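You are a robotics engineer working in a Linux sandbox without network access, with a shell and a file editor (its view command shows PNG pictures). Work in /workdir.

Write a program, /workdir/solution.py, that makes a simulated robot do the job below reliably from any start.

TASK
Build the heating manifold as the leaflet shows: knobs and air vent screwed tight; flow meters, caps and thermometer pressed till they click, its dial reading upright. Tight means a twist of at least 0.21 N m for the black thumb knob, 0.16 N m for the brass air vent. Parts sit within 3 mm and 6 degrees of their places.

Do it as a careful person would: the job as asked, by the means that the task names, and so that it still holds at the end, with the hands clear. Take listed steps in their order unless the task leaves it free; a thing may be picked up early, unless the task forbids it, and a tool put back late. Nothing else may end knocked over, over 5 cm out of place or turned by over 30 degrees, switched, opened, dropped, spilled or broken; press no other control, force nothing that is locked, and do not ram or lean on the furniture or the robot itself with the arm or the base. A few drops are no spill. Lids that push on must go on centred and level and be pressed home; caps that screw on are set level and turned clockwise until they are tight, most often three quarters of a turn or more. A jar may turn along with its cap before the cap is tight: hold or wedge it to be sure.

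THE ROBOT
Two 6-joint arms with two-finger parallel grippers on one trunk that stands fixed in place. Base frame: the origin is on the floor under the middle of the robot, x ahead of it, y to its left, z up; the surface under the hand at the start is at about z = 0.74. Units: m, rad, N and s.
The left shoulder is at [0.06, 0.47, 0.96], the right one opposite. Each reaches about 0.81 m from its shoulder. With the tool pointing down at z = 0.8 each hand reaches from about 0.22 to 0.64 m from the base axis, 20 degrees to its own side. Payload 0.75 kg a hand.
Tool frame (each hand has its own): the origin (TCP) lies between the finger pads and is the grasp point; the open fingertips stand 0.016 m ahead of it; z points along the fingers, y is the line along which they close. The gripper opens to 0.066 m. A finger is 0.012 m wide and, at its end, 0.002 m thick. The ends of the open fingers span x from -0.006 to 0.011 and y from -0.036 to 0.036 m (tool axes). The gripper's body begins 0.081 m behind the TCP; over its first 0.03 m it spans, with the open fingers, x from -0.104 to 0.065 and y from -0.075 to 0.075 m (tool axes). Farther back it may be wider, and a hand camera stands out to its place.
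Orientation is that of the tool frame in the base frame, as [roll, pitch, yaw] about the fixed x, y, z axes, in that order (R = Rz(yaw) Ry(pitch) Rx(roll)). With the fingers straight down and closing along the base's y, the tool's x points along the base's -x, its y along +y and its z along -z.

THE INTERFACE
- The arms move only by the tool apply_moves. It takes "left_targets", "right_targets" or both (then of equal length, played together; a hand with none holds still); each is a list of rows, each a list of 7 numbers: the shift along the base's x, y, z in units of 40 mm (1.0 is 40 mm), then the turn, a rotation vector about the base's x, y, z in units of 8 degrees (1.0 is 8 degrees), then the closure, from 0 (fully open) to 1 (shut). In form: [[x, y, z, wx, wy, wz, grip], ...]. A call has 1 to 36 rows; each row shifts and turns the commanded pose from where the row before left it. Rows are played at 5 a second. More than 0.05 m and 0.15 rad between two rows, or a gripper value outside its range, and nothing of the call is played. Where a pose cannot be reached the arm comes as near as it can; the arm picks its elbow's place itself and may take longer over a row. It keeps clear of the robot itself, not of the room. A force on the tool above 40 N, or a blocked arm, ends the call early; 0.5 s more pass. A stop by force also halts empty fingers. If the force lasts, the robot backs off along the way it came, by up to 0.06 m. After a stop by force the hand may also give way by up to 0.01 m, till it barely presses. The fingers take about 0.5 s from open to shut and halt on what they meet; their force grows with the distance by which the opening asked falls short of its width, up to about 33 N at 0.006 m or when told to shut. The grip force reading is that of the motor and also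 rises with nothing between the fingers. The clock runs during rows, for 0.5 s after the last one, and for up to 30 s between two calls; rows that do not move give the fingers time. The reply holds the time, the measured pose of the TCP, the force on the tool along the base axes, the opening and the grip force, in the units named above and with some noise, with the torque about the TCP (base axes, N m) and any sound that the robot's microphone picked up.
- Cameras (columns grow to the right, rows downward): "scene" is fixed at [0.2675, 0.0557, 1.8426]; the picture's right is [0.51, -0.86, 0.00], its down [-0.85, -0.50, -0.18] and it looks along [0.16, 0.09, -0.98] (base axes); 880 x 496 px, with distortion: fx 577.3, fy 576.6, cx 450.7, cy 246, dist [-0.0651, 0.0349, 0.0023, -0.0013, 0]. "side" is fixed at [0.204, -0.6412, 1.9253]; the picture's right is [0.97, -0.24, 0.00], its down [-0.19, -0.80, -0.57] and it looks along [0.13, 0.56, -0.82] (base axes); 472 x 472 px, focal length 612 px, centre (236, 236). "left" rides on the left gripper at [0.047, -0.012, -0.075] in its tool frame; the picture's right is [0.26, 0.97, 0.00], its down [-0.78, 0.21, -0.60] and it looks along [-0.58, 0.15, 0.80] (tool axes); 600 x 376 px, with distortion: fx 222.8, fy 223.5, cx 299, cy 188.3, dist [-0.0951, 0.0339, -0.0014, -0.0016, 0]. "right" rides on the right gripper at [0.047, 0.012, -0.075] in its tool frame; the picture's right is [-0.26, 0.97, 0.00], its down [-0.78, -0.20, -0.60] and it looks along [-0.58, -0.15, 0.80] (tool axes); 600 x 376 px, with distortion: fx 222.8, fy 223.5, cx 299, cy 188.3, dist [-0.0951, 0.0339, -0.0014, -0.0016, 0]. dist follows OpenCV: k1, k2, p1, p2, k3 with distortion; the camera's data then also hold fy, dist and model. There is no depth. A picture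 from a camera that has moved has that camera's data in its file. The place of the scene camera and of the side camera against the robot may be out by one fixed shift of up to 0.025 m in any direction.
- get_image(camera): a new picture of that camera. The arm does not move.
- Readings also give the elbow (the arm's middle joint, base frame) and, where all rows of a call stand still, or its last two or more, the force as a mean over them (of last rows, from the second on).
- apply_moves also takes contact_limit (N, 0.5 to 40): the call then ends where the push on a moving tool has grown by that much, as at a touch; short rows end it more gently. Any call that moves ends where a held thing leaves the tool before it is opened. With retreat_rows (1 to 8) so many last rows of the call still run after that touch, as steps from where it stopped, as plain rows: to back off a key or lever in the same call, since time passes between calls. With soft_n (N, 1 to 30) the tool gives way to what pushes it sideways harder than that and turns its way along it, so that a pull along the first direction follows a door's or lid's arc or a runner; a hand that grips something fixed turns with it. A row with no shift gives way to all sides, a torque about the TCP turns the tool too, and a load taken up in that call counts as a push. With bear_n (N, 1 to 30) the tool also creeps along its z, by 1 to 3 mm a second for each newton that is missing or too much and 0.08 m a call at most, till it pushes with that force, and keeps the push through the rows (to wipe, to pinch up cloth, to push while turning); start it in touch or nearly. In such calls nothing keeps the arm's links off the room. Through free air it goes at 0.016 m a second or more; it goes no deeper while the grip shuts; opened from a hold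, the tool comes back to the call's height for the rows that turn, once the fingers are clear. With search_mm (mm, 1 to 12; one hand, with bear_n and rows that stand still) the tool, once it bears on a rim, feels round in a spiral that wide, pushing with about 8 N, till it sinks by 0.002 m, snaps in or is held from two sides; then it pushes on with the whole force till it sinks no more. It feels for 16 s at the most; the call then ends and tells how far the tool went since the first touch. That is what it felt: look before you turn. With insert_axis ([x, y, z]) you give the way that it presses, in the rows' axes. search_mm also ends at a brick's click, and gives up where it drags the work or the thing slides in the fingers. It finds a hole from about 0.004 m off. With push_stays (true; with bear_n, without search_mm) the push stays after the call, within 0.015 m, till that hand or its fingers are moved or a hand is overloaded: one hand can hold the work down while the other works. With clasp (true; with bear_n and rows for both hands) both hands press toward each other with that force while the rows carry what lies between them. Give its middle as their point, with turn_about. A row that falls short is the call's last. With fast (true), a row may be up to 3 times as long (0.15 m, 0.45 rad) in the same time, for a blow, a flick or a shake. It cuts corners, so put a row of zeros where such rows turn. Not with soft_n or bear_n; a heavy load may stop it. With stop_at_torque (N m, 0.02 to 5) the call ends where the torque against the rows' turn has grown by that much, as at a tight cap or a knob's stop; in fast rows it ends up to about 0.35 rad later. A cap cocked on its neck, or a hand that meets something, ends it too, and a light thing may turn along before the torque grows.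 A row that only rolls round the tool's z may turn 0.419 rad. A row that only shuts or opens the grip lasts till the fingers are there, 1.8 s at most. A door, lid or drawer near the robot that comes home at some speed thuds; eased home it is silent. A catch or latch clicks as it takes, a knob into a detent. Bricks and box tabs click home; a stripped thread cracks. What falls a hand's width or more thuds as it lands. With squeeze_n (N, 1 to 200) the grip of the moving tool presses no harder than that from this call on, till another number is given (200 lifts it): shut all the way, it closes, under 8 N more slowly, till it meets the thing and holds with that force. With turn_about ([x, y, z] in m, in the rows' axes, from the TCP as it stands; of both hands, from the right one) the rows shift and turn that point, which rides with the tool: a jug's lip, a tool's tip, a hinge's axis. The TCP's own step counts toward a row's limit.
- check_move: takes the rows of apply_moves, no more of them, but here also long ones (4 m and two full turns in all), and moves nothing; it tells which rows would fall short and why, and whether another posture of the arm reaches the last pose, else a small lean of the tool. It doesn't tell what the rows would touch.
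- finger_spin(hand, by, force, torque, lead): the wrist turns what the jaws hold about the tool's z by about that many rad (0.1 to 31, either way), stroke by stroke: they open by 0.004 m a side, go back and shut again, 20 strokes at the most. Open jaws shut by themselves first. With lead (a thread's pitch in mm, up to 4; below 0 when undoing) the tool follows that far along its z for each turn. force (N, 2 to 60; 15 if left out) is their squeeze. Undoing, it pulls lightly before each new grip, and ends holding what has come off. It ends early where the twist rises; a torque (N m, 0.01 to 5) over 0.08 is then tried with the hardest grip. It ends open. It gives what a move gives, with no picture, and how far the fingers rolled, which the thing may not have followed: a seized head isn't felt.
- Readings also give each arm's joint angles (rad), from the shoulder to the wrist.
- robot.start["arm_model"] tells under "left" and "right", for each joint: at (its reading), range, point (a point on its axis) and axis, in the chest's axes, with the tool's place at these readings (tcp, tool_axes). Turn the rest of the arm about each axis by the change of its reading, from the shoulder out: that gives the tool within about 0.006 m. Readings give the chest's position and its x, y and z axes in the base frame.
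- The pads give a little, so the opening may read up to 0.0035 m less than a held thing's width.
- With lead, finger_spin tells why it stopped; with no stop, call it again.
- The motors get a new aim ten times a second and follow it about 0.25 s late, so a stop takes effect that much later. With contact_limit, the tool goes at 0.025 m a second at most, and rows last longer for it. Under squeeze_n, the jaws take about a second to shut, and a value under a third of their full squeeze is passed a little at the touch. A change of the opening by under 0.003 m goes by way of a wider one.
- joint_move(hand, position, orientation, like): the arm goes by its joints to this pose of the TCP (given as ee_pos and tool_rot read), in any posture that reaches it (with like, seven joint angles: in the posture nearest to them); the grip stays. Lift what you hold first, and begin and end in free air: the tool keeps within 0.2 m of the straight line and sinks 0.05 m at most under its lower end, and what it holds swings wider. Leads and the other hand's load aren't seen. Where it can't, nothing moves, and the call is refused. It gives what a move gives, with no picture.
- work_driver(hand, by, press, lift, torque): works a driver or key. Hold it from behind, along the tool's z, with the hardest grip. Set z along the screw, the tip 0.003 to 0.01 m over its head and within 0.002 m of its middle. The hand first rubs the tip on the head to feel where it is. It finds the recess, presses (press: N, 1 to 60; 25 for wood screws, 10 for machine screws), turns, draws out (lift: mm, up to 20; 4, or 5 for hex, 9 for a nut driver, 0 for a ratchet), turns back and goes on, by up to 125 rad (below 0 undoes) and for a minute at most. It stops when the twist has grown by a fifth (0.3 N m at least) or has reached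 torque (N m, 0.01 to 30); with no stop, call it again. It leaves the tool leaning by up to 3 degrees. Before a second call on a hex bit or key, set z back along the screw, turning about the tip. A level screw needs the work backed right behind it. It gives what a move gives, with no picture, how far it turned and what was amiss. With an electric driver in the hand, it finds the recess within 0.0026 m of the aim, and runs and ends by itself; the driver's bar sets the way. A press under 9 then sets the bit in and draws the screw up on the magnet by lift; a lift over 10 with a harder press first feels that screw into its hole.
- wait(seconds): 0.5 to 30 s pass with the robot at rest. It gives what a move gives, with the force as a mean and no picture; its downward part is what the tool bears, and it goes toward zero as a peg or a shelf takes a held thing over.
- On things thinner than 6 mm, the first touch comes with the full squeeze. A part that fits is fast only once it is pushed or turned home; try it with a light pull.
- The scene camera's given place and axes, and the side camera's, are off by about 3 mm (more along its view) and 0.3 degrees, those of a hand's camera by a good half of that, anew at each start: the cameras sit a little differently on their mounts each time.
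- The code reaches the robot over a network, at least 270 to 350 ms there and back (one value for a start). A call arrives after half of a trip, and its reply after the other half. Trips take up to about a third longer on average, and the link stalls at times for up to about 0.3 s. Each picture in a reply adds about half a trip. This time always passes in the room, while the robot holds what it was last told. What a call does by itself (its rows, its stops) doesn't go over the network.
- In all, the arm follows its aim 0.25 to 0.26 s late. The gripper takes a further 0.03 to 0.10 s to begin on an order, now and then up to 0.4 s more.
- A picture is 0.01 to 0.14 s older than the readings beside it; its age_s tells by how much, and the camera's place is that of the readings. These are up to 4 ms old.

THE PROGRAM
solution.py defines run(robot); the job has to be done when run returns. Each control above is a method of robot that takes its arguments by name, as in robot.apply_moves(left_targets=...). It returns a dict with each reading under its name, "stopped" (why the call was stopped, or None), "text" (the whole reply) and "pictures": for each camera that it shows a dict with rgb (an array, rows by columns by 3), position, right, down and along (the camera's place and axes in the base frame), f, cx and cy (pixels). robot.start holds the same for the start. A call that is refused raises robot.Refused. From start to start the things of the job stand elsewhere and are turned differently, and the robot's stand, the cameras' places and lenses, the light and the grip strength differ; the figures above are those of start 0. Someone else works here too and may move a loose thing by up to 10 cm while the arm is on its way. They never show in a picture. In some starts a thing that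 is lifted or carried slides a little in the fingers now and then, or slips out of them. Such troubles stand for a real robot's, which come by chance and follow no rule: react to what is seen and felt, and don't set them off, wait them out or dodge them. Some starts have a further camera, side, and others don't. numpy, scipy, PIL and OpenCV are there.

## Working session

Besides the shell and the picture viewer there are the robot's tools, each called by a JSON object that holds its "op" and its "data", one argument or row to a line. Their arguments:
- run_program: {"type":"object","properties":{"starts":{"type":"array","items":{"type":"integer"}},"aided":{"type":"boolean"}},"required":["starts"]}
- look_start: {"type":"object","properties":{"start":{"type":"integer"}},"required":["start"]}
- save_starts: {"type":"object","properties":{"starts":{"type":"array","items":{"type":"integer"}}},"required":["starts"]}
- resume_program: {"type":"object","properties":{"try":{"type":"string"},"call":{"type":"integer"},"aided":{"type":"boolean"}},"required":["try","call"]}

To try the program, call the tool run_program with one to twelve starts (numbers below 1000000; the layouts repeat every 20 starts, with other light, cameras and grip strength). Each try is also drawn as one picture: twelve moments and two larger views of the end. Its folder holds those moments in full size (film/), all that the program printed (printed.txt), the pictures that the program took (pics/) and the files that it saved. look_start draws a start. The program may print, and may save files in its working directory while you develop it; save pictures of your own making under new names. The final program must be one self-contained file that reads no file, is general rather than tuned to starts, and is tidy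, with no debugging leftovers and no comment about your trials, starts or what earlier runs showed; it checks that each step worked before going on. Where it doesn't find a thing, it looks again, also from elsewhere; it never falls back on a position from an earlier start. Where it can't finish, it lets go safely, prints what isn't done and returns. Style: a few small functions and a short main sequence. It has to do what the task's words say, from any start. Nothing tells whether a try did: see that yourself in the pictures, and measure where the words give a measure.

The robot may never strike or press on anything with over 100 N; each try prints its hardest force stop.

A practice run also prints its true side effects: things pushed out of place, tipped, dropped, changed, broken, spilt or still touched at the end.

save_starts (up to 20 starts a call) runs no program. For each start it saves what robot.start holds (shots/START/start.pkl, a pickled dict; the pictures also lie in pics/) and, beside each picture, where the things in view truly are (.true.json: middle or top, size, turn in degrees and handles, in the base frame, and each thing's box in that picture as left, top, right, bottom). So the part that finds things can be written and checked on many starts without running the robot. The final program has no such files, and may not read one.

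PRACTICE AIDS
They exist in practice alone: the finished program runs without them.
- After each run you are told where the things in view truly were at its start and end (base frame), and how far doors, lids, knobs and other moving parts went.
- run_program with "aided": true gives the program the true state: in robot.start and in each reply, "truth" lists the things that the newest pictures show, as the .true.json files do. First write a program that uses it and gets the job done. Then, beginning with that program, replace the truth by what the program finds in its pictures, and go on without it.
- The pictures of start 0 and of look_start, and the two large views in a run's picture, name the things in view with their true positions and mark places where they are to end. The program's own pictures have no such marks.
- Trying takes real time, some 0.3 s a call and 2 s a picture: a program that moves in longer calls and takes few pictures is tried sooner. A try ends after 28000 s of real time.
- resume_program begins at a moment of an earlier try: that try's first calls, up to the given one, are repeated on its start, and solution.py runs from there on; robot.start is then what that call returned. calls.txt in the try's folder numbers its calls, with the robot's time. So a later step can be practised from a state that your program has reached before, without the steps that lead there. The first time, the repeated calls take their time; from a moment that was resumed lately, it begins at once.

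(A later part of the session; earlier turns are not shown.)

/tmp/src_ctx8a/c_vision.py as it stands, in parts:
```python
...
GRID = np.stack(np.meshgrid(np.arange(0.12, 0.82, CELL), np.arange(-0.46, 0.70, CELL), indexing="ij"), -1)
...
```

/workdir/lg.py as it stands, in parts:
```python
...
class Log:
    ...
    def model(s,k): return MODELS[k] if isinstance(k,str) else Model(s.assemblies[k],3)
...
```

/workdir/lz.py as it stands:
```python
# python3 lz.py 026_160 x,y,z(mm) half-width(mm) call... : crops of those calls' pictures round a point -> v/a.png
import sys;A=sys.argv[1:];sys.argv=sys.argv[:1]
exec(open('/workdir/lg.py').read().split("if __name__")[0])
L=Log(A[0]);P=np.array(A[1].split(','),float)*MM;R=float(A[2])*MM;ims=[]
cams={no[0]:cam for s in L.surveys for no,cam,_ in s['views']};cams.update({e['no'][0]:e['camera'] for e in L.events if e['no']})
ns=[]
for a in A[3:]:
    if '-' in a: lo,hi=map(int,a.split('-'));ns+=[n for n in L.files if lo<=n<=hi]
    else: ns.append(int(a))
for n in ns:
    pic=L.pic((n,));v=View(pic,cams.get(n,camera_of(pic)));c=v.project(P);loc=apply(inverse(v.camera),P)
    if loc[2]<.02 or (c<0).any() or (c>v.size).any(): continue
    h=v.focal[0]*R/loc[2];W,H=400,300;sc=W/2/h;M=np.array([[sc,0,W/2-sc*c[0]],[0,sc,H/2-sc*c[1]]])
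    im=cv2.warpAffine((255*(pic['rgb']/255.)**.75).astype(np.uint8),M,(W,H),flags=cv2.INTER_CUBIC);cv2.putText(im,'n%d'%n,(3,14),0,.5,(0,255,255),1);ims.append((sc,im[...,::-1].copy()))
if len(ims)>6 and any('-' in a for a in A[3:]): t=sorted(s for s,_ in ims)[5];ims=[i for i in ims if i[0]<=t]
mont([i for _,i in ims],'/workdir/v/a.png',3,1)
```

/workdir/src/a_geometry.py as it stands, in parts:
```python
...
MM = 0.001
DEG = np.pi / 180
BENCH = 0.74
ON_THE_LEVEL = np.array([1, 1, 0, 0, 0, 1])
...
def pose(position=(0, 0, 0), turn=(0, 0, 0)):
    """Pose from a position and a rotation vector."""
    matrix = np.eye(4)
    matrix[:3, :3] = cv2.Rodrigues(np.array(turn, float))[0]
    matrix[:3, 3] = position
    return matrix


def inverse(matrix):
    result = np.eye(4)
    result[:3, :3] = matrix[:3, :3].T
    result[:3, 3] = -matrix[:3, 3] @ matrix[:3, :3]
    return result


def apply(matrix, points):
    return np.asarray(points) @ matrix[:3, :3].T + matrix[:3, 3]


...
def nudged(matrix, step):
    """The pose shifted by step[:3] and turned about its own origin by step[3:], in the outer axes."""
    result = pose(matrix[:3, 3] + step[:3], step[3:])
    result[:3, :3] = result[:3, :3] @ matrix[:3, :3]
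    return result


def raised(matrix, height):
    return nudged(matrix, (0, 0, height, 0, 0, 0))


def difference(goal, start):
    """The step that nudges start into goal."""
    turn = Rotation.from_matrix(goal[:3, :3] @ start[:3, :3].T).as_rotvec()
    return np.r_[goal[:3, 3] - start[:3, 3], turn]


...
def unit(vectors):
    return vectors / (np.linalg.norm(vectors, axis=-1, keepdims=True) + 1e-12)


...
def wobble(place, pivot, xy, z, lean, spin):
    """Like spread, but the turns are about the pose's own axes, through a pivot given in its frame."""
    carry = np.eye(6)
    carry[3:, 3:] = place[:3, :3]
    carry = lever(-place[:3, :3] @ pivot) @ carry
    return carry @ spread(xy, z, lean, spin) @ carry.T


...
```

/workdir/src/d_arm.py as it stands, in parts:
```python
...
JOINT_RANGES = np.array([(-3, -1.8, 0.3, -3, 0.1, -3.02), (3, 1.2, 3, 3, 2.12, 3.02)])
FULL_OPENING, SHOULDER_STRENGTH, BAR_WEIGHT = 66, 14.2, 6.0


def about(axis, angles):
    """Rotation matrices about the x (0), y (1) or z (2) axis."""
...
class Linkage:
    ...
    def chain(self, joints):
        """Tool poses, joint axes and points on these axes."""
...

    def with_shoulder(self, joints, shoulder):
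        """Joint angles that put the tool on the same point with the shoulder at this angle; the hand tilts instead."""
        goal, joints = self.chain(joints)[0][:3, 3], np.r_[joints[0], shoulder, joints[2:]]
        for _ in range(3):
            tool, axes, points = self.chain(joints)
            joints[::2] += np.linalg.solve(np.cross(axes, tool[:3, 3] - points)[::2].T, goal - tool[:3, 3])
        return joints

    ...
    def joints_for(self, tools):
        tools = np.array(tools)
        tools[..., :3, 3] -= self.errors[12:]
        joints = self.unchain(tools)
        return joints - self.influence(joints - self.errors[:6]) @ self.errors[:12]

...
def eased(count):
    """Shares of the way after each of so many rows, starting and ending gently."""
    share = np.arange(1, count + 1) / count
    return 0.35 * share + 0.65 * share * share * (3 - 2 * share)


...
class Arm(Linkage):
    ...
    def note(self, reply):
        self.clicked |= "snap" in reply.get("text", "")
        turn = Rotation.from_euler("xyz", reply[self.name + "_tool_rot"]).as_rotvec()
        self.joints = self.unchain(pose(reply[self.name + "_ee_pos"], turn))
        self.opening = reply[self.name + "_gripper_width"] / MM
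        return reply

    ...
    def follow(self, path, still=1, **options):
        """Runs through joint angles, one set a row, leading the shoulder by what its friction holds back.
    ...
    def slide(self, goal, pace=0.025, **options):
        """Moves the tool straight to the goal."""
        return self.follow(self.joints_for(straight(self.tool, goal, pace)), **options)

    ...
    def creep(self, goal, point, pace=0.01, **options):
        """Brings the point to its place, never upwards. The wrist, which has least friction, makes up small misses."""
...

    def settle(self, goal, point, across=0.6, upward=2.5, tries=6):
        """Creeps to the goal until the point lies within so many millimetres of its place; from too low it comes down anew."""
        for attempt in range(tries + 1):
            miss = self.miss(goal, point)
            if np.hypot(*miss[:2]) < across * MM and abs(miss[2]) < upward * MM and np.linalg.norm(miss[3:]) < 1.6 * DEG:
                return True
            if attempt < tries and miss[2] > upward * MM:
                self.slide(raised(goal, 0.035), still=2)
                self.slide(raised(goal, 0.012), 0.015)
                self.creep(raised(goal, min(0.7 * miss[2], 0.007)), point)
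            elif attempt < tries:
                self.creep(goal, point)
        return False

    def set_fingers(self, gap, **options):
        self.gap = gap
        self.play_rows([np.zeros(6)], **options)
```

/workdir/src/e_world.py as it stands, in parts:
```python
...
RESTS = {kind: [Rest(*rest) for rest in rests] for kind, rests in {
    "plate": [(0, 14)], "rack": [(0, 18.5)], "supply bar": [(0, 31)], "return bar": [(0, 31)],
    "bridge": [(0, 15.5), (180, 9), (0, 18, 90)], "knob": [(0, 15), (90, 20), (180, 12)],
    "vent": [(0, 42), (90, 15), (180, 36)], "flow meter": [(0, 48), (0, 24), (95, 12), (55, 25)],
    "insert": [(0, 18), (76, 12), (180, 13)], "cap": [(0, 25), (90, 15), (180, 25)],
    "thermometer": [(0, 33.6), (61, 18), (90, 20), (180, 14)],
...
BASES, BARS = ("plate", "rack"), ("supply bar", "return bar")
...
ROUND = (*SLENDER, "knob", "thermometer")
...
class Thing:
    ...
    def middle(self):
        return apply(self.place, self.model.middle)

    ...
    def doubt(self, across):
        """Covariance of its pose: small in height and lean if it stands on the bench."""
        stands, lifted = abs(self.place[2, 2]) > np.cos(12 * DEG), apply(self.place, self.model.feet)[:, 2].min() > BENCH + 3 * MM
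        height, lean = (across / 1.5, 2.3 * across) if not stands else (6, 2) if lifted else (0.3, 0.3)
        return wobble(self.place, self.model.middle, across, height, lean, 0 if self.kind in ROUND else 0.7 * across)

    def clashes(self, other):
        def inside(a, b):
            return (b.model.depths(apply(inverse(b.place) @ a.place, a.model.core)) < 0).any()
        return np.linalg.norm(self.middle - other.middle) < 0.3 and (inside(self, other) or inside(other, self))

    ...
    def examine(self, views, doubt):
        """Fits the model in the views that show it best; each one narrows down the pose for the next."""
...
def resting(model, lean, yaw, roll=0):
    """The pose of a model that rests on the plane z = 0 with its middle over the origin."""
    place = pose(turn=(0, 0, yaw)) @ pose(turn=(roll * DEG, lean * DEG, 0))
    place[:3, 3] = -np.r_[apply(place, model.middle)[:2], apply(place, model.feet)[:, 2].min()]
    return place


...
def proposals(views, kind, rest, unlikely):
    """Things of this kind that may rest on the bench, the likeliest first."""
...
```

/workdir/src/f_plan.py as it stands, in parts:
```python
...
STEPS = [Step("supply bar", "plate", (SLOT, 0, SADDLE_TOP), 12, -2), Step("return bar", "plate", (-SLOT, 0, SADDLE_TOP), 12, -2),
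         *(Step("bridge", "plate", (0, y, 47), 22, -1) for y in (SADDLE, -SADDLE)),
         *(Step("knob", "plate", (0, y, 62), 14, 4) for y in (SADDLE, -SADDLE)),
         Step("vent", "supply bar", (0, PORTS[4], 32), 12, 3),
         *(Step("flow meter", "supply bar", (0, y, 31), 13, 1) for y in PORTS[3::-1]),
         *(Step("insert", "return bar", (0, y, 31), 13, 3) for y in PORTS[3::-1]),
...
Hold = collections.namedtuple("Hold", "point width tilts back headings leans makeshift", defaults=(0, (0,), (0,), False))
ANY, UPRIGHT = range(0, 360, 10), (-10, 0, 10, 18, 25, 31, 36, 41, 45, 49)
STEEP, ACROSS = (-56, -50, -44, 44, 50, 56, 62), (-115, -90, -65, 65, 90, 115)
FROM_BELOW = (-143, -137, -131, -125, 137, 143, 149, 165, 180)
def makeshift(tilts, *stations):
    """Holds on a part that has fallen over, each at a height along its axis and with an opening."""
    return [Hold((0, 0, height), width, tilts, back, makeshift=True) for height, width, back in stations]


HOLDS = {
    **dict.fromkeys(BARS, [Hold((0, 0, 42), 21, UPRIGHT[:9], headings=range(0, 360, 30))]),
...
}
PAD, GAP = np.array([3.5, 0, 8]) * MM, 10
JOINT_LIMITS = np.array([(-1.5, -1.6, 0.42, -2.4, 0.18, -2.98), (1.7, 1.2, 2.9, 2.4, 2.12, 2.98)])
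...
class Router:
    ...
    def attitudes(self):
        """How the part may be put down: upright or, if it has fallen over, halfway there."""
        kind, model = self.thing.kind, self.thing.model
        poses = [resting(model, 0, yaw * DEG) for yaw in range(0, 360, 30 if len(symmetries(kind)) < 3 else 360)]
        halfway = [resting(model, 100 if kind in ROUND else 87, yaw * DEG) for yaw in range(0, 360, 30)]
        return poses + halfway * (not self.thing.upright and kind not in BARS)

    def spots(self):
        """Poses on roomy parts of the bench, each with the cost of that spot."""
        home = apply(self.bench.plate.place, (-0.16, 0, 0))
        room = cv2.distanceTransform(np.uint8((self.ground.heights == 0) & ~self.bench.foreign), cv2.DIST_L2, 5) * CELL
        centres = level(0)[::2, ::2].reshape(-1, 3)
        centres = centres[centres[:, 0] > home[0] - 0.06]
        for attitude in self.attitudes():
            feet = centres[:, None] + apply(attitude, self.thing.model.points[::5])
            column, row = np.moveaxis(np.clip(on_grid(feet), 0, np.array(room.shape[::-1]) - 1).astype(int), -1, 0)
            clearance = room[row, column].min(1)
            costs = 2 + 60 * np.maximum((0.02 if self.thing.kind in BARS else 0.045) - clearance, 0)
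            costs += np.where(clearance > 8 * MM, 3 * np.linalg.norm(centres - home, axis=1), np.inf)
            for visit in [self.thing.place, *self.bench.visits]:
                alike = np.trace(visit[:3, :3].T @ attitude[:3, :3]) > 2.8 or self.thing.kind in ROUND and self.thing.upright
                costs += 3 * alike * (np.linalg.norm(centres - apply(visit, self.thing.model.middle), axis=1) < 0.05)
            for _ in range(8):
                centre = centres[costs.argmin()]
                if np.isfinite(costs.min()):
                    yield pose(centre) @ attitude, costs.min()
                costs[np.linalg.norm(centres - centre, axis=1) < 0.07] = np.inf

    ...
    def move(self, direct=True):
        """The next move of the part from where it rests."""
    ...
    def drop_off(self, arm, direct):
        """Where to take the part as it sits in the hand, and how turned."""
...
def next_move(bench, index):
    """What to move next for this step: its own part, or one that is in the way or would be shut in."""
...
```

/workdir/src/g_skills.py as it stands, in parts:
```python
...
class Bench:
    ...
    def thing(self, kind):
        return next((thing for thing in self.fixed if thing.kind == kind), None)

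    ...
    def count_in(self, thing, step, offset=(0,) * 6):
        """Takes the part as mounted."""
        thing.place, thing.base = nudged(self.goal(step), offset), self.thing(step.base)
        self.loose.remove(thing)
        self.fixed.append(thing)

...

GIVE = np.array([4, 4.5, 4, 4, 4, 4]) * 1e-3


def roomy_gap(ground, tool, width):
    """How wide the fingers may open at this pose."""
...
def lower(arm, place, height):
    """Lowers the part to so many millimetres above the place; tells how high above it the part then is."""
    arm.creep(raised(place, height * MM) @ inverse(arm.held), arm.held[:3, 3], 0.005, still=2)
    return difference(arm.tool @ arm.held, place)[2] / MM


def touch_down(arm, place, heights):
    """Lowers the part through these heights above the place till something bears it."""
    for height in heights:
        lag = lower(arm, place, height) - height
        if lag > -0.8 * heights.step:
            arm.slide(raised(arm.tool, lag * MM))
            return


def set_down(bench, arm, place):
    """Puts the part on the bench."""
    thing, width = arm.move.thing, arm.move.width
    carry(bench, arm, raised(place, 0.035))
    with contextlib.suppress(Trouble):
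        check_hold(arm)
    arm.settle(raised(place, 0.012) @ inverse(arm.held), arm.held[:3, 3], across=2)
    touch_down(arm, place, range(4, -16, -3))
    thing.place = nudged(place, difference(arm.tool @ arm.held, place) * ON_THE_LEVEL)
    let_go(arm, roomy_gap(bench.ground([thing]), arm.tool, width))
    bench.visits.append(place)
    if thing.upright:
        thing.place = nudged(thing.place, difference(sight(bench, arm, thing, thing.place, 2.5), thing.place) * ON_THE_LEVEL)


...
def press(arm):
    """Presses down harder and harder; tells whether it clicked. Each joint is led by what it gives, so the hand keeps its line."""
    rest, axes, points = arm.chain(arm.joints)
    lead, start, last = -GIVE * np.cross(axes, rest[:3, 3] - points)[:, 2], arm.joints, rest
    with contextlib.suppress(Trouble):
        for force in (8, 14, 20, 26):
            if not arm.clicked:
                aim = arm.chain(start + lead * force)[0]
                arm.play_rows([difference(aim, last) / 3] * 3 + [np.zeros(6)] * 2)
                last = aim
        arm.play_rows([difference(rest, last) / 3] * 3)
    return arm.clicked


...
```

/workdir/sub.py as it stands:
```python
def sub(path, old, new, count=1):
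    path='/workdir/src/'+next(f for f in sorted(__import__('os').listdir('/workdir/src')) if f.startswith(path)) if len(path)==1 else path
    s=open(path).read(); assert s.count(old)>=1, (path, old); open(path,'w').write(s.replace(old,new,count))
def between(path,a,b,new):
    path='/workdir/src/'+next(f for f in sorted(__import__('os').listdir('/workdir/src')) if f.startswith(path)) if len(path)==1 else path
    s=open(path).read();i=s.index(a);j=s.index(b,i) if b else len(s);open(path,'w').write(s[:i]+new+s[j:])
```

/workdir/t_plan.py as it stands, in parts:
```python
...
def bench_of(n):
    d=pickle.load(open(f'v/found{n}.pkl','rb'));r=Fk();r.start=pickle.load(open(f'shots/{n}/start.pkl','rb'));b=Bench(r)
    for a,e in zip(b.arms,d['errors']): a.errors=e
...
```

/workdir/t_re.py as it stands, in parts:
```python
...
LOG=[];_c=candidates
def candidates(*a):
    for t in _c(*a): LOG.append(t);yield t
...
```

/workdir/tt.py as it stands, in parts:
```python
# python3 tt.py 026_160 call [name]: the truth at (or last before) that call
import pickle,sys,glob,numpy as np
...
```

```bash
cd /workdir && cp -r src /tmp/src_ctx9a && python3 - <<'E'
exec(open('sub.py').read())
# arm: push reading, give, ease
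sub('d','FULL_OPENING, SHOULDER_STRENGTH, BAR_WEIGHT = 66, 14.2, 6.0\n','FULL_OPENING, SHOULDER_STRENGTH, BAR_WEIGHT = 66, 14.2, 6.0\nGIVE = np.array([4, 4.5, 4, 4, 4, 4]) * 1e-3\nFRICTION, TOUCH = 3, 6.5\n')
sub('d','''    def with_shoulder(self, joints, shoulder):''','''    def give(self, joints):
        """How far each joint yields to a newton that pushes the tool up."""
        tool, axes, points = self.chain(joints)
        return GIVE * np.cross(axes, tool[:3, 3] - points)[:, 2]

    def with_shoulder(self, joints, shoulder):''')
sub('d','''        self.opening = reply[self.name + "_gripper_width"] / MM
''','''        self.opening, self.push = reply[self.name + "_gripper_width"] / MM, reply[self.name + "_ft_force"][2]
''')
between('d','    def settle(','    def set_fingers','''    def ease(self, rise=0.0):
        """Takes back the push on what the tool rests on."""
        self.follow([self.joints_for(raised(self.tool, rise)) + self.give(self.joints) * max(self.push - FRICTION, 0)], still=2)

    def settle(self, goal, point, across=0.6, upward=2.5, tries=6):
        """Creeps to the goal until the point lies within so many millimetres of its place.

        From too low it comes down anew; where it touches something it stays just above that.
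        """
        for attempt in range(tries + 1):
            if self.push > TOUCH:
                goal = raised(goal, MM - min(self.miss(goal, point)[2], 0))
                self.ease(MM)
            miss = self.miss(goal, point)
            if np.hypot(*miss[:2]) < across * MM and abs(miss[2]) < upward * MM and np.linalg.norm(miss[3:]) < 1.6 * DEG:
                return True
            if attempt < tries and miss[2] > upward * MM:
                self.slide(raised(goal, 0.035), still=2)
                self.slide(raised(goal, 0.012), 0.015)
                self.creep(raised(goal, min(0.7 * miss[2], 0.007)), point)
            elif attempt < tries:
                self.creep(goal, point)
        return False

''')
sub('g','''GIVE = np.array([4, 4.5, 4, 4, 4, 4]) * 1e-3


''','')
sub('g','''    rest, axes, points = arm.chain(arm.joints)
    lead, start, last = -GIVE * np.cross(axes, rest[:3, 3] - points)[:, 2], arm.joints, rest
''','''    start = arm.joints
    last = rest = arm.chain(start)[0]
''')
sub('g','arm.chain(start + lead * force)[0]','arm.chain(start - arm.give(start) * force)[0]')
between('g','def touch_down(','def set_down(','''def touch_down(arm, place, heights):
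    """Lowers the part through these heights above the place till something bears it."""
    for height in heights:
        lower(arm, place, height)
        if arm.push > TOUCH:
            return arm.ease()


def lay_flat(arm):
    """Lowers a bridge that stands slanted on its end onto its feet; it turns between the pads while the hand rights itself."""
    tool, place = arm.tool, arm.tool @ arm.held
    foot = pose(min(apply(place, arm.move.thing.model.corners), key=lambda corner: corner[2]))
    fall, righting = (np.cross(axis, (0, 0, 1)) for axis in (place[:3, 2], -tool[:3, 2]))
    fall = unit(fall) * np.arccos(place[2, 2])
    tools = []
    for share in eased(10):
        lowered = foot @ pose(turn=0.88 * share * fall) @ inverse(foot)
        tools.append(pose(apply(lowered @ tool, PAD), 0.7 * share ** 2 * righting) @ pose(-apply(tool, PAD)) @ tool)
    arm.follow(arm.joints_for(tools), still=2)
    arm.held = inverse(arm.tool) @ foot @ pose(turn=fall) @ inverse(foot) @ place


''')
sub('g','''    thing.place = nudged(place, difference(arm.tool @ arm.held, place) * ON_THE_LEVEL)
''','''    thing.place = nudged(place, difference(arm.tool @ arm.held, place) * ON_THE_LEVEL)
    if thing.kind == "bridge" and not thing.upright and abs(arm.held[1, 1]) > 0.9:
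        lay_flat(arm)
        thing.place = arm.tool @ arm.held
''')
sub('f','resting(model, 100 if kind in ROUND else 87, yaw * DEG)','resting(model, 100 if kind in ROUND else 75, yaw * DEG)')
sub('f','''            costs = 2 + 60 * np.maximum((0.02 if self.thing.kind in BARS else 0.045) - clearance, 0)
''','''            ample = 0.02 if self.thing.kind in BARS else 0.045 if self.thing.kind in ROUND or attitude[2, 2] > 0.9 else 0.085
            costs = 2 + 60 * np.maximum(ample - clearance, 0)
''')
E
cat t_plan.py; cat rs.py; cat tp.sh
```

```text
import os;os.environ['OPENBLAS_NUM_THREADS']='1'
exec(open('replay.py').read())
import sys
cv2.setNumThreads(1)
class Fk: pass
def bench_of(n):
    d=pickle.load(open(f'v/found{n}.pkl','rb'));r=Fk();r.start=pickle.load(open(f'shots/{n}/start.pkl','rb'));b=Bench(r)
    for a,e in zip(b.arms,d['errors']): a.errors=e
    b.plate=Thing('plate',d['plate']);b.fixed=[b.plate]+[Thing(k,p) for k,p,s in d['found'] if k=='rack'];b.loose=[Thing(k,p) for k,p,s in d['found'] if k!='rack'];b.foreign=d['foreign'];b.scenery=d['scenery'];b.scenery[:60]=np.where(b.scenery[:60]>.5,1,0);b.scenery[GRID[:,0,0]<PLATFORM_EDGE+np.mean([a.errors[12] for a in b.arms])]=PLATFORM_HEIGHT;return b
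def tilt(T): return np.degrees(np.arccos(np.clip(-T[2,2],-1,1)))
def simulate(n,verbose=False,b=None,first=0,last=20):
    b=b or bench_of(n);R=np.random.default_rng(int(n));out=[];t=time.time();moves=0
    try:
      for i,step in list(enumerate(STEPS))[first:last]:
        b.visits=[]
        for k in range(8):
            m=next_move(b,i);a=m.arm;a.move,a.held=m,inverse(m.grip);P=pose(apply(inverse(a.held),PAD));a.held=a.held@P@pose(R.normal(0,.001,3),R.normal(0,2*DEG,3)*(1,1,.3))@inverse(P);ld=abs(a.loads(a.joints_for(m.thing.place@m.grip),6)[1]);place,turn=m.router.drop_off(a,m.direct);moves+=1;own=place is m.router.goal
            T0=m.thing.place@m.grip;T1=place@turn@m.grip;g=m.router.ground
            c=[g.crowding(T[None],hand_points(m.width,m.width+GAP))[0] for T in (T0,T1)]
            line='%s%s:%s(%.0f,%.0f)%s c%.1f t%.0f'%('' if own else '~',a.name[0].upper(),m.thing.kind[:5],*(m.thing.middle[:2]*1000),'' if own else '->(%.0f,%.0f)'%tuple(place[:2,3]*1000),m.cost,tilt(T1))+(' crowd%s/%s'%tuple(c) if max(c)>1 else '')
            line+=" L%.1f/%.1f e%.2f"%(ld,abs(a.loads(a.joints_for(T1),6)[1]),min(a.joints_for(raised(T,.1))[2] for T in (T0,T1))) if m.thing.kind in BARS else ""
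            if verbose or not own or m.cost>6.5 or max(c)>1 or m.thing.kind in BARS: out.append('%d.'%i+line)
            m.thing.place=place@turn;b.visits.append(place)
            if not m.thing.upright:
                lean=next((r.lean for r in RESTS[m.thing.kind] if 60<r.lean<120),90);z=m.thing.place[:3,2];m.thing.place=pose((*m.thing.middle[:2],BENCH))@resting(m.thing.model,lean,np.arctan2(z[1],z[0]))
            if own: break
        else: raise Trouble('loop')
        m.thing.place=b.goal(step)@turn
        if step.kind in TORQUES:
            s=best_stroke(b,m.thing)
            if verbose or s[3]<120: out.append('%d.stroke %s %s'%(i,s[0].name[0],s[1:]))
        m.thing.base=b.thing(step.base);b.loose.remove(m.thing);b.fixed.append(m.thing)
    except Trouble as e: out.append('TROUBLE %d %s'%(i,e))
    print(n,'moves',moves,'%.0fs'%(time.time()-t),' | '.join(out),flush=True);return b
if __name__=='__main__':
    for n in sys.argv[1:]: simulate(n,len(sys.argv)==2)
# rebuild a Bench, or the arguments of find, from a logged survey
import sys;A=sys.argv[1:];sys.argv=sys.argv[:1]
exec(open('/workdir/lg.py').read().split("if __name__")[0])
cv2.setNumThreads(1);np.set_printoptions(precision=2,suppress=True,linewidth=200)
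class Fk: pass
def survey_at(L,n): return [s for s in L.surveys if s['n']<=n][-1]
def known_of(s):
    K=[]
    for k,p,base in s['known']:
        t=Thing(k,p);t.base=next((o for o in K if o.kind==base),None);K.append(t)
    return K
def bench_at(L,n):
    s=survey_at(L,n);r=Fk();r.start=dict(L.start,pictures={h:L.pic((0,h)) for h in ('left','right')});b=Bench(r)
    for a,e in zip(b.arms,s['errors']): a.errors=e
    b.fixed=known_of(s)+[Thing(k,p) for k,p,_ in s['found'] if k=='rack'];b.plate=b.fixed[0];b.loose=[Thing(k,p) for k,p,_ in s['found'] if k!='rack'];b.foreign=s['foreign'];b.scenery=s['scenery'];return b
def views_of(L,s):
    C={c[0]:c[3] for c in L.calls};V=[]
    for no,cam,occ in s['views']:
        w=[r[no[1]+'_gripper_width'] for n,r in C.items() if n<=no[0] and no[1]+'_gripper_width' in r][-1:] or [.066]
        V.append(View(L.pic(no),cam,[(MODELS[k] if k!='f' else finger_model(round(w[0]*1000),True),p) for k,p in occ]))
    return V
def refind(L,n,hints=True):
    s=survey_at(L,n);return find(views_of(L,s),s['wanted'],known_of(s),s['foreign'],[Thing(k,p) for k,p in s['hints']] if hints else ())
def name(t): return '%s(%.0f %.0f %.0f l%.0f)%.2f'%(t.kind[:6],*t.middle*1000,np.degrees(np.arccos(np.clip(t.place[2,2],-1,1))),t.score)
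(python3 t_plan.py 120 121 122 123 124 125 126 127 128 129 > /tmp/o1 2>&1 &  python3 t_plan.py 130 131 132 133 134 135 136 137 138 139 > /tmp/o2 2>&1; wait); cat /tmp/o1 /tmp/o2 | python3 -c "
import sys,re
for l in sys.stdin:
    l=l.replace('np.int64','');l=re.sub(r'\d+\.stroke ([lr]) \[(\d+), \(?[-\d]+\)?, (\d+)\]',r'S\3',l);l=re.sub(r'\d+\.~[LR]:[a-z ]*\([-\d,]*\)->\([-\d,]*\) c[0-4]\.\d t\d+(?= \||$)','~',l);print(l.strip().replace(' | ',' '))
"
```

```bash
cd /workdir && python3 - <<'E'
exec(open('sub.py').read())
between('g','def lay_flat(','def set_down(','''def lay_flat(arm, thing):
    """Lowers a bridge that stands slanted on its end onto its feet; it turns between the pads while the hand rights itself."""
    tool, foot = arm.tool, pose(min(apply(thing.place, thing.model.corners), key=lambda corner: corner[2]))
    fall = unit(np.cross(thing.place[:3, 2], (0, 0, 1))) * np.arccos(thing.place[2, 2])
    righting, pads = np.cross((0, 0, 1), tool[:3, 2]), apply(tool, PAD)

    def tipped(share):
        return foot @ pose(turn=share * fall) @ inverse(foot)
    arm.follow(arm.joints_for([pose(apply(tipped(0.9 * share), pads), 0.7 * share ** 2 * righting) @ pose(-pads) @ tool
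                               for share in eased(10)]), still=2)
    thing.place = tipped(1) @ thing.place


''')
sub('g','''        lay_flat(arm)
        thing.place = arm.tool @ arm.held
''','''        lay_flat(arm, thing)
''')
between('e','def candidates(',None,'''def candidates(views, kind, count, known, foreign, propped):
    """The likeliest things of this kind beside the known ones, each examined as resting flat or as propped on something."""
    floor = np.max([thing.heights for thing in known if thing.kind in BASES] + [0 * GRID[..., 0]], axis=0)
    unlikely = np.any([thing.heights > 0 for thing in known if thing.kind != "rack"] + [foreign], axis=0)
    for rest in RESTS[kind]:
        free = (thing for thing in proposals(views, kind, rest, unlikely)
                if propped or not any(thing.clashes(other) for other in known if other.kind not in BASES))
        for thing in itertools.islice(free, count + (3 if rest.lean or rest.roll or propped else 9)):
            cells = thing.heights > 0
            thing.place = raised(thing.place, 0.6 * np.percentile(floor[cells], 50 if kind in ROUND else 90) + 8 * MM * propped)
            thing.examine(views, wobble(thing.place, thing.model.middle, 4, 8, 11, 3 * (kind not in ROUND)) if propped else thing.doubt(3.5))
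            thing.score *= (1 - 0.3 * foreign[cells].mean()) * (1 if thing.upright else 0.93) * (1 - 0.2 * propped)
            yield thing


def find(views, wanted, known, foreign, hints=()):
    """As many of the wanted kinds as the views show, beside the known things; hints tell where to look first."""
    hints, found = [thing.examine(views, thing.doubt(2.5)) for thing in hints], []

    def missing(kind):
        return wanted.count(kind) - sum(thing.kind == kind for thing in found)

    def admit(things, least):
        for thing in sorted(things, key=lambda thing: -thing.score):
            if thing.score > least and missing(thing.kind) and not any(thing.clashes(other) for other in found if other.kind not in BASES):
                found.append(thing)

    admit(hints, 0.55)
    for stage in (BASES, BARS, ("bridge",), ROUND):
        seen = [hint for hint in hints if hint.kind in stage]
        for propped, least in ((False, 0.42), (True, 0.3)):
            seen += [thing for kind in filter(missing, stage)
                     for thing in candidates(views, kind, missing(kind), known + found, foreign, propped)]
            admit(seen, least)
    return found
''')
E
cat t_re.py; python3 t_re.py 027_184:188 027_184:244 027_186:539
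```

```text
# python3 t_re.py 026_160:1030 ... : re-run find on a logged survey; shows what is not upright and the rivals
exec(open('rs.py').read())
LOG=[];_c=candidates
def candidates(*a):
    for t in _c(*a): LOG.append(t);yield t
for a in A:
    run,n=a.split(':');L=Log(run);LOG.clear();t=time.time();s=survey_at(L,int(n.strip('f')));F=refind(L,int(n.strip('f')),'f' not in n);R=sorted([f for f in LOG if f not in F and f.score],key=lambda f:-f.score);M=[]
    for o in F:
        r=[f for f in R if f.kind!='rack' and o.kind!='rack' and f.clashes(o) and (f.kind!=o.kind or abs(f.place[2,2]-o.place[2,2])>.3)]
        if r: M.append((o.score-r[0].score,name(o)+' vs '+name(r[0])))
    print(a,'%d/%d %.0fs'%(len(F),len(s['wanted']),time.time()-t),'odd:',*[name(f) for f in F if not f.upright],'| rivals:',*[m[1] for m in sorted(M)[:3]],'| false:',*[name(f) for f in R if f.kind!='rack' and not any(f.clashes(o) for o in F if o.kind!='rack')][:2],flush=True)
027_184:188 20/20 13s odd: cap(560 -153 754 l89)0.92 flow m(361 425 750 l94)0.65 insert(505 -256 750 l78)0.63 vent(384 545 756 l88)0.57 bridge(305 -143 755 l150)0.53 | rivals: bridge(305 -143 755 l150)0.53 vs bridge(306 -142 753 l25)0.55 supply(310 50 762 l0)0.65 vs bridge(306 -142 753 l25)0.55 insert(582 112 754 l0)0.55 vs insert(586 110 750 l180)0.37 | false: bridge(649 252 750 l55)0.34 bridge(687 -424 751 l55)0.30
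027_184:244 20/20 14s odd: cap(559 -153 754 l91)0.91 flow m(361 425 751 l95)0.64 insert(505 -257 750 l76)0.63 bridge(305 -144 759 l157)0.54 | rivals: bridge(305 -144 759 l157)0.54 vs bridge(307 -142 752 l24)0.52 vent(522 443 772 l0)0.51 vs vent(525 450 764 l180)0.38 supply(310 50 762 l0)0.66 vs bridge(307 -142 752 l24)0.52 | false: bridge(655 -50 756 l130)0.38 bridge(643 -52 773 l142)0.38
027_186:539 20/20 17s odd: bridge(360 -236 750 l88)0.59 insert(362 359 748 l91)0.34 | rivals: insert(362 359 748 l91)0.34 vs insert(367 356 750 l180)0.33 insert(509 210 754 l0)0.51 vs insert(512 208 750 l180)0.42 bridge(360 -236 750 l88)0.59 vs bridge(365 -243 748 l0)0.42 | false: bridge(671 -429 751 l53)0.32 bridge(670 -366 749 l51)0.32
```

```bash
cd /workdir && python3 lz.py 027_186 362,359,748 60 505-539; python3 tt.py 027_186 530 insert;python3 tt.py 027_186 462 insert; python3 tt.py 027_186 501 insert
```

```text
530 get_image left: brass valve in 205 57 754 y-101.0 t0 [19. 19. 29.] | brass valve in 623 253 754 y-47.0 t0 [19. 19. 29.] | brass valve in 382 359 750 y-95.0 t90 [19. 19. 29.] | brass valve in 523 213 754 y58.0 t0 [19. 19. 29.] | 
462 apply_moves : brass valve in 205 57 754 y-101.0 t0 [19. 19. 29.] | brass valve in 623 253 754 y-47.0 t0 [19. 19. 29.] | brass valve in 324 430 749 y-151.0 t90 [19. 19. 29.] | brass valve in 523 213 754 y58.0 t0 [19. 19. 29.] | 
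501 apply_moves : brass valve in 205 57 754 y-101.0 t0 [19. 19. 29.] | brass valve in 623 253 754 y-47.0 t0 [19. 19. 29.] | brass valve in 345 413 750 y-95.0 t90 [19. 19. 29.] | brass valve in 523 213 754 y58.0 t0 [19. 19. 29.] | 
```

View /workdir/v/a.png

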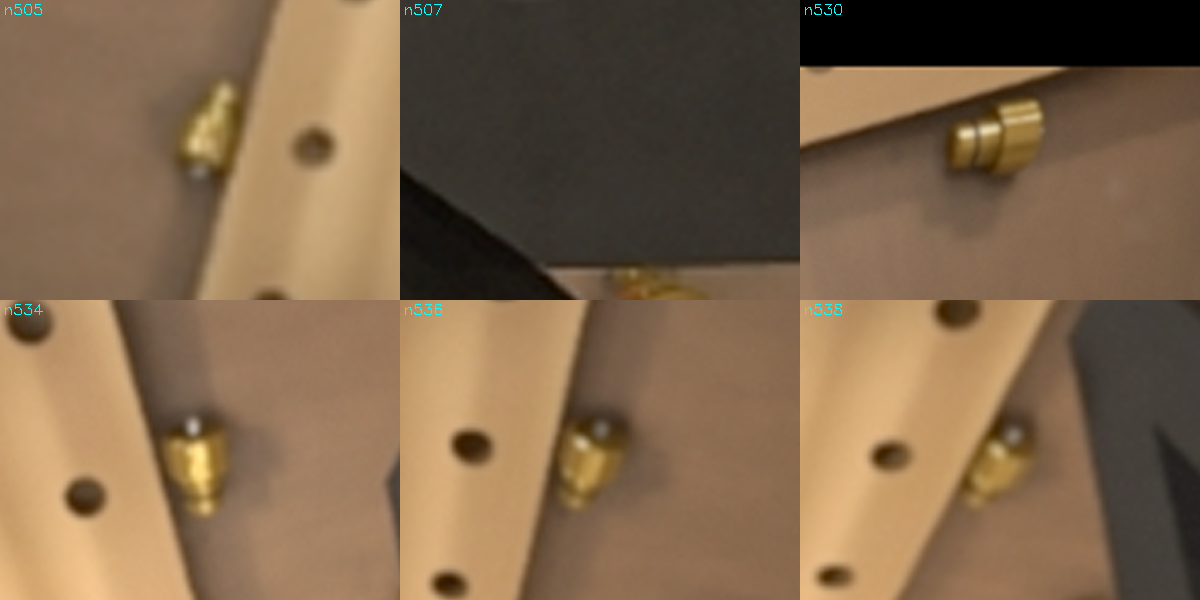

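```bash
cd /workdir && python3 - <<'E'
exec(open('sub.py').read())
between('f','HOLDS = {','PAD, GAP','''def endwise(length):
    """The hold from end to end, for a part that has rolled against something."""
    return Hold((0, 0, length / 2), length, (0,), 4, leans=(-90, 90), makeshift=True)


HOLDS = {
    **dict.fromkeys(BARS, [Hold((0, 0, 42), 21, UPRIGHT[:9], headings=range(0, 360, 30))]),
    "bridge": [Hold((0, 0, 13.5), 20, UPRIGHT), Hold((0, 0, 19.5), 20, UPRIGHT[:8:2], makeshift=True),
               *(Hold((x, 0, 13.5), 20, UPRIGHT[1:8:2], makeshift=True) for x in (-38, -22, 22, 38)),
               Hold((0, 0, 15), 20, (0, 18), leans=(-20, -10, 10, 20), makeshift=True), *makeshift(FROM_BELOW, (7.5, 20, 4)),
               Hold((0, 0, 11), 8, (-41, -36, -31, 0, 36, 41, 45, 49), 4, leans=(90,), makeshift=True)],
    "knob": [Hold((0, 0, 16), 29, UPRIGHT), Hold((0, 0, 12), 29, STEEP, 4.5), Hold((0, 0, 20), 29, UPRIGHT, makeshift=True),
             *makeshift(ACROSS, (12, 29, 3)), *makeshift(FROM_BELOW, (9, 29, 4)), endwise(18)],
    "vent": [Hold((0, 0, 48), 29, UPRIGHT), Hold((0, 0, 44), 29, STEEP, 4.5), *makeshift(FROM_BELOW, (32, 29, 4.5)),
             *makeshift(ACROSS, (33, 29, 3), (33, 28, 11), (14, 18, 3), (6, 10, 4))],
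    "flow meter": [Hold((0, 0, 29), 19, UPRIGHT), Hold((0, 0, 46), 15, UPRIGHT), Hold((0, 0, 46), 15, STEEP, 4.5),
                   *makeshift(ACROSS, (22, 19, 4), (42, 15, 5)), endwise(58)],
    "insert": [Hold((0, 0, 25), 18, UPRIGHT), Hold((0, 0, 18), 18, STEEP, 4.5), *makeshift(ACROSS, (17, 18, 4.5)),
               *makeshift(FROM_BELOW, (14, 18, 4)), endwise(27)],
    "cap": [Hold((0, 0, 28), 28, UPRIGHT), Hold((0, 0, 33), 28, UPRIGHT[7:]), Hold((0, 0, 25), 28, STEEP, 4.5),
            *makeshift(ACROSS, (18, 28, 3)), *makeshift(FROM_BELOW, (16, 28, 4.5)), endwise(35)],
    "thermometer": [Hold((0, 0, 29), 35, UPRIGHT + STEEP[:3], headings=range(0, 360, 15)),
                    Hold((0, 0, 27), 35, STEEP, 4, range(0, 360, 15), makeshift=True),
                    Hold((0, 0, 24.5), 35, FROM_BELOW, 4, range(0, 360, 15), makeshift=True)],
}
''')
sub('g','''        lay_flat(arm, thing)
''','''        lay_flat(arm, thing)
    arm.set_fingers(width + 3)
''')
sub('e','(0, 18), (76, 12), (180, 13)','(0, 18), (84, 12), (180, 13)')
E
cat > t_fall.py <<'E'
# dry run: parts fallen over at their places; can the planner bring them home?
import sys;A=sys.argv[1:];sys.argv=sys.argv[:1]
exec(open('t_plan.py').read().split("if __name__")[0])
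R=np.random.default_rng(int(A[0]))
for n in A:
  for kind,lean,roll in (('bridge',180,0),('bridge',0,90),('knob',180,0),('knob',90,0),('vent',90,0),('insert',180,0),('insert',88,0),('cap',180,0),('cap',90,0),('thermometer',180,0),('thermometer',61,0)):
    b=bench_of(n);last=max(i for i,s in enumerate(STEPS) if s.kind==kind)
    for s in STEPS[:last]:
        t=next(t for t in b.loose if t.kind==s.kind);b.count_in(t,s)
    t=next(t for t in b.loose if t.kind==kind);t.place=pose((*t.middle[:2],BENCH))@resting(t.model,lean,R.uniform(0,6.28),roll);out=[]
    try:
        for k in range(8):
            m=next_move(b,last);a=m.arm;a.move,a.held=m,inverse(m.grip);P=pose(apply(inverse(a.held),PAD));a.held=a.held@P@pose(R.normal(0,.001,3),R.normal(0,2*DEG,3)*(1,1,.3))@inverse(P)
            place,turn=m.router.drop_off(a,m.direct);m.thing.place=place@turn;b.visits.append(place);l=np.degrees(np.arccos(place[2,2]))
            out.append('%s%.0f:c%.0f'%('' if m.thing is t else '~',l,m.cost))
            if place is m.router.goal: break
            if not m.thing.upright:
                z=m.thing.place[:3,2];m.thing.place=pose((*m.thing.middle[:2],BENCH))@resting(m.thing.model,0 if m.thing.kind=='bridge' else 90,np.arctan2(z[1],z[0]))
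        else: out.append('LOOP')
    except Trouble as e: out.append('TROUBLE '+str(e)[:12])
    print('%s%d%s'%(kind[:4],lean,'s'*bool(roll)),*out,end=' | ',flush=True)
  print()
E
(timeout 550 python3 t_fall.py 120 121 122 123 124 125 > /tmp/o1 2>&1 & timeout 550 python3 t_fall.py 130 131 132 133 134 135 > /tmp/o2 2>&1; wait); cat /tmp/o1 /tmp/o2
```

```text
brid180 75:c15 0:c3 | brid0s 75:c12 0:c3 | knob180 100:c10 0:c3 | knob90 100:c10 0:c3 | vent90 0:c3 | inse180 100:c14 0:c3 | inse88 TROUBLE no way to ta | cap180 100:c9 0:c3 | cap90 0:c5 0:c0 | ther180 TROUBLE no way to ta | ther61 0:c5 0:c1 | 
brid180 TROUBLE no way to ta | brid0s 75:c12 0:c1 | knob180 100:c10 0:c3 | knob90 0:c3 | vent90 0:c4 | inse180 100:c10 0:c3 | inse88 0:c7 | cap180 100:c11 0:c3 | cap90 100:c10 0:c3 | ther180 TROUBLE no way to ta | ther61 0:c4 0:c0 | 
brid180 TROUBLE no way to ta | brid0s 75:c11 0:c1 | knob180 100:c10 0:c3 | knob90 100:c9 0:c2 | vent90 100:c6 0:c2 | inse180 100:c15 0:c3 | inse88 100:c16 0:c3 | cap180 100:c10 0:c3 | cap90 100:c8 0:c3 | ther180 100:c26 0:c5 0:c0 | ther61 0:c4 0:c0 | 
brid180 75:c14 0:c1 | brid0s TROUBLE no way to ta | knob180 100:c10 0:c3 | knob90 0:c2 | vent90 TROUBLE no way to ta | inse180 100:c10 0:c3 | inse88 0:c6 | cap180 100:c10 0:c3 | cap90 100:c9 0:c3 | ther180 TROUBLE no way to ta | ther61 0:c14 0:c1 | 
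brid180 TROUBLE nowhere to p | brid0s 75:c12 0:c1 | knob180 100:c10 0:c3 | knob90 0:c3 | vent90 0:c3 | inse180 100:c14 0:c3 | inse88 100:c16 0:c3 | cap180 100:c10 0:c3 | cap90 100:c9 0:c3 | ther180 TROUBLE no way to ta | ther61 0:c5 0:c1 | 
brid180 TROUBLE no way to ta | brid0s 75:c12 0:c1 | knob180 100:c10 0:c3 | knob90 0:c3 | vent90 0:c3 | inse180 100:c11 0:c3 | inse88 0:c7 | cap180 100:c11 0:c3 | cap90 100:c11 0:c3 | ther180 100:c17 0:c5 0:c0 | ther61 0:c4 0:c0 | 
brid180 TROUBLE nowhere to p | brid0s 75:c11 0:c1 | knob180 100:c10 0:c3 | knob90 0:c4 | vent90 100:c10 0:c2 | inse180 100:c15 0:c3 | inse88 0:c8 | cap180 TROUBLE no way to ta | cap90 TROUBLE no way to ta | ther180 100:c14 0:c7 | ther61 0:c6 | 
brid180 TROUBLE no way to ta | brid0s 75:c11 0:c1 | knob180 TROUBLE nowhere to p | knob90 0:c3 | vent90 0:c4 | inse180 100:c10 0:c3 | inse88 0:c3 | cap180 100:c10 0:c3 | cap90 100:c8 0:c3 | ther180 TROUBLE no way to ta | ther61 0:c13 0:c1 | 
brid180 75:c14 0:c1 | brid0s 75:c12 0:c0 | knob180 100:c10 0:c3 | knob90 0:c3 | vent90 ~0:c2 ~0:c2 ~0:c2 ~0:c3 ~0:c3 ~0:c3 ~0:c3 ~0:c3 LOOP | inse180 100:c14 0:c3 | inse88 100:c16 0:c3 | cap180 100:c11 0:c4 | cap90 0:c4 | ther180 TROUBLE no way to ta | ther61 TROUBLE no way to ta | 
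brid180 75:c13 0:c1 | brid0s 75:c11 0:c1 | knob180 100:c10 0:c3 | knob90 0:c6 | vent90 100:c8 0:c3 | inse180 TROUBLE no way to ta | inse88 TROUBLE no way to ta | cap180 100:c10 0:c3 | cap90 100:c8 0:c3 | ther180 TROUBLE no way to ta | ther61 TROUBLE no way to ta | 
brid180 75:c16 0:c3 | brid0s 75:c11 0:c3 | knob180 100:c10 0:c3 | knob90 0:c4 | vent90 100:c13 0:c2 | inse180 100:c10 0:c4 | inse88 100:c8 0:c3 | cap180 100:c10 0:c3 | cap90 100:c7 0:c3 | ther180 TROUBLE no way to ta | ther61 0:c12 0:c1 | 
brid180 TROUBLE no way to ta | brid0s 75:c11 0:c3 | knob180 100:c10 0:c3 | knob90 0:c3 | vent90 0:c2 | inse180 100:c10 0:c3 | inse88 0:c3 | cap180 100:c10 0:c3 | cap90 0:c3 | ther180 TROUBLE no way to ta | ther61 0:c7 0:c1 | 
```

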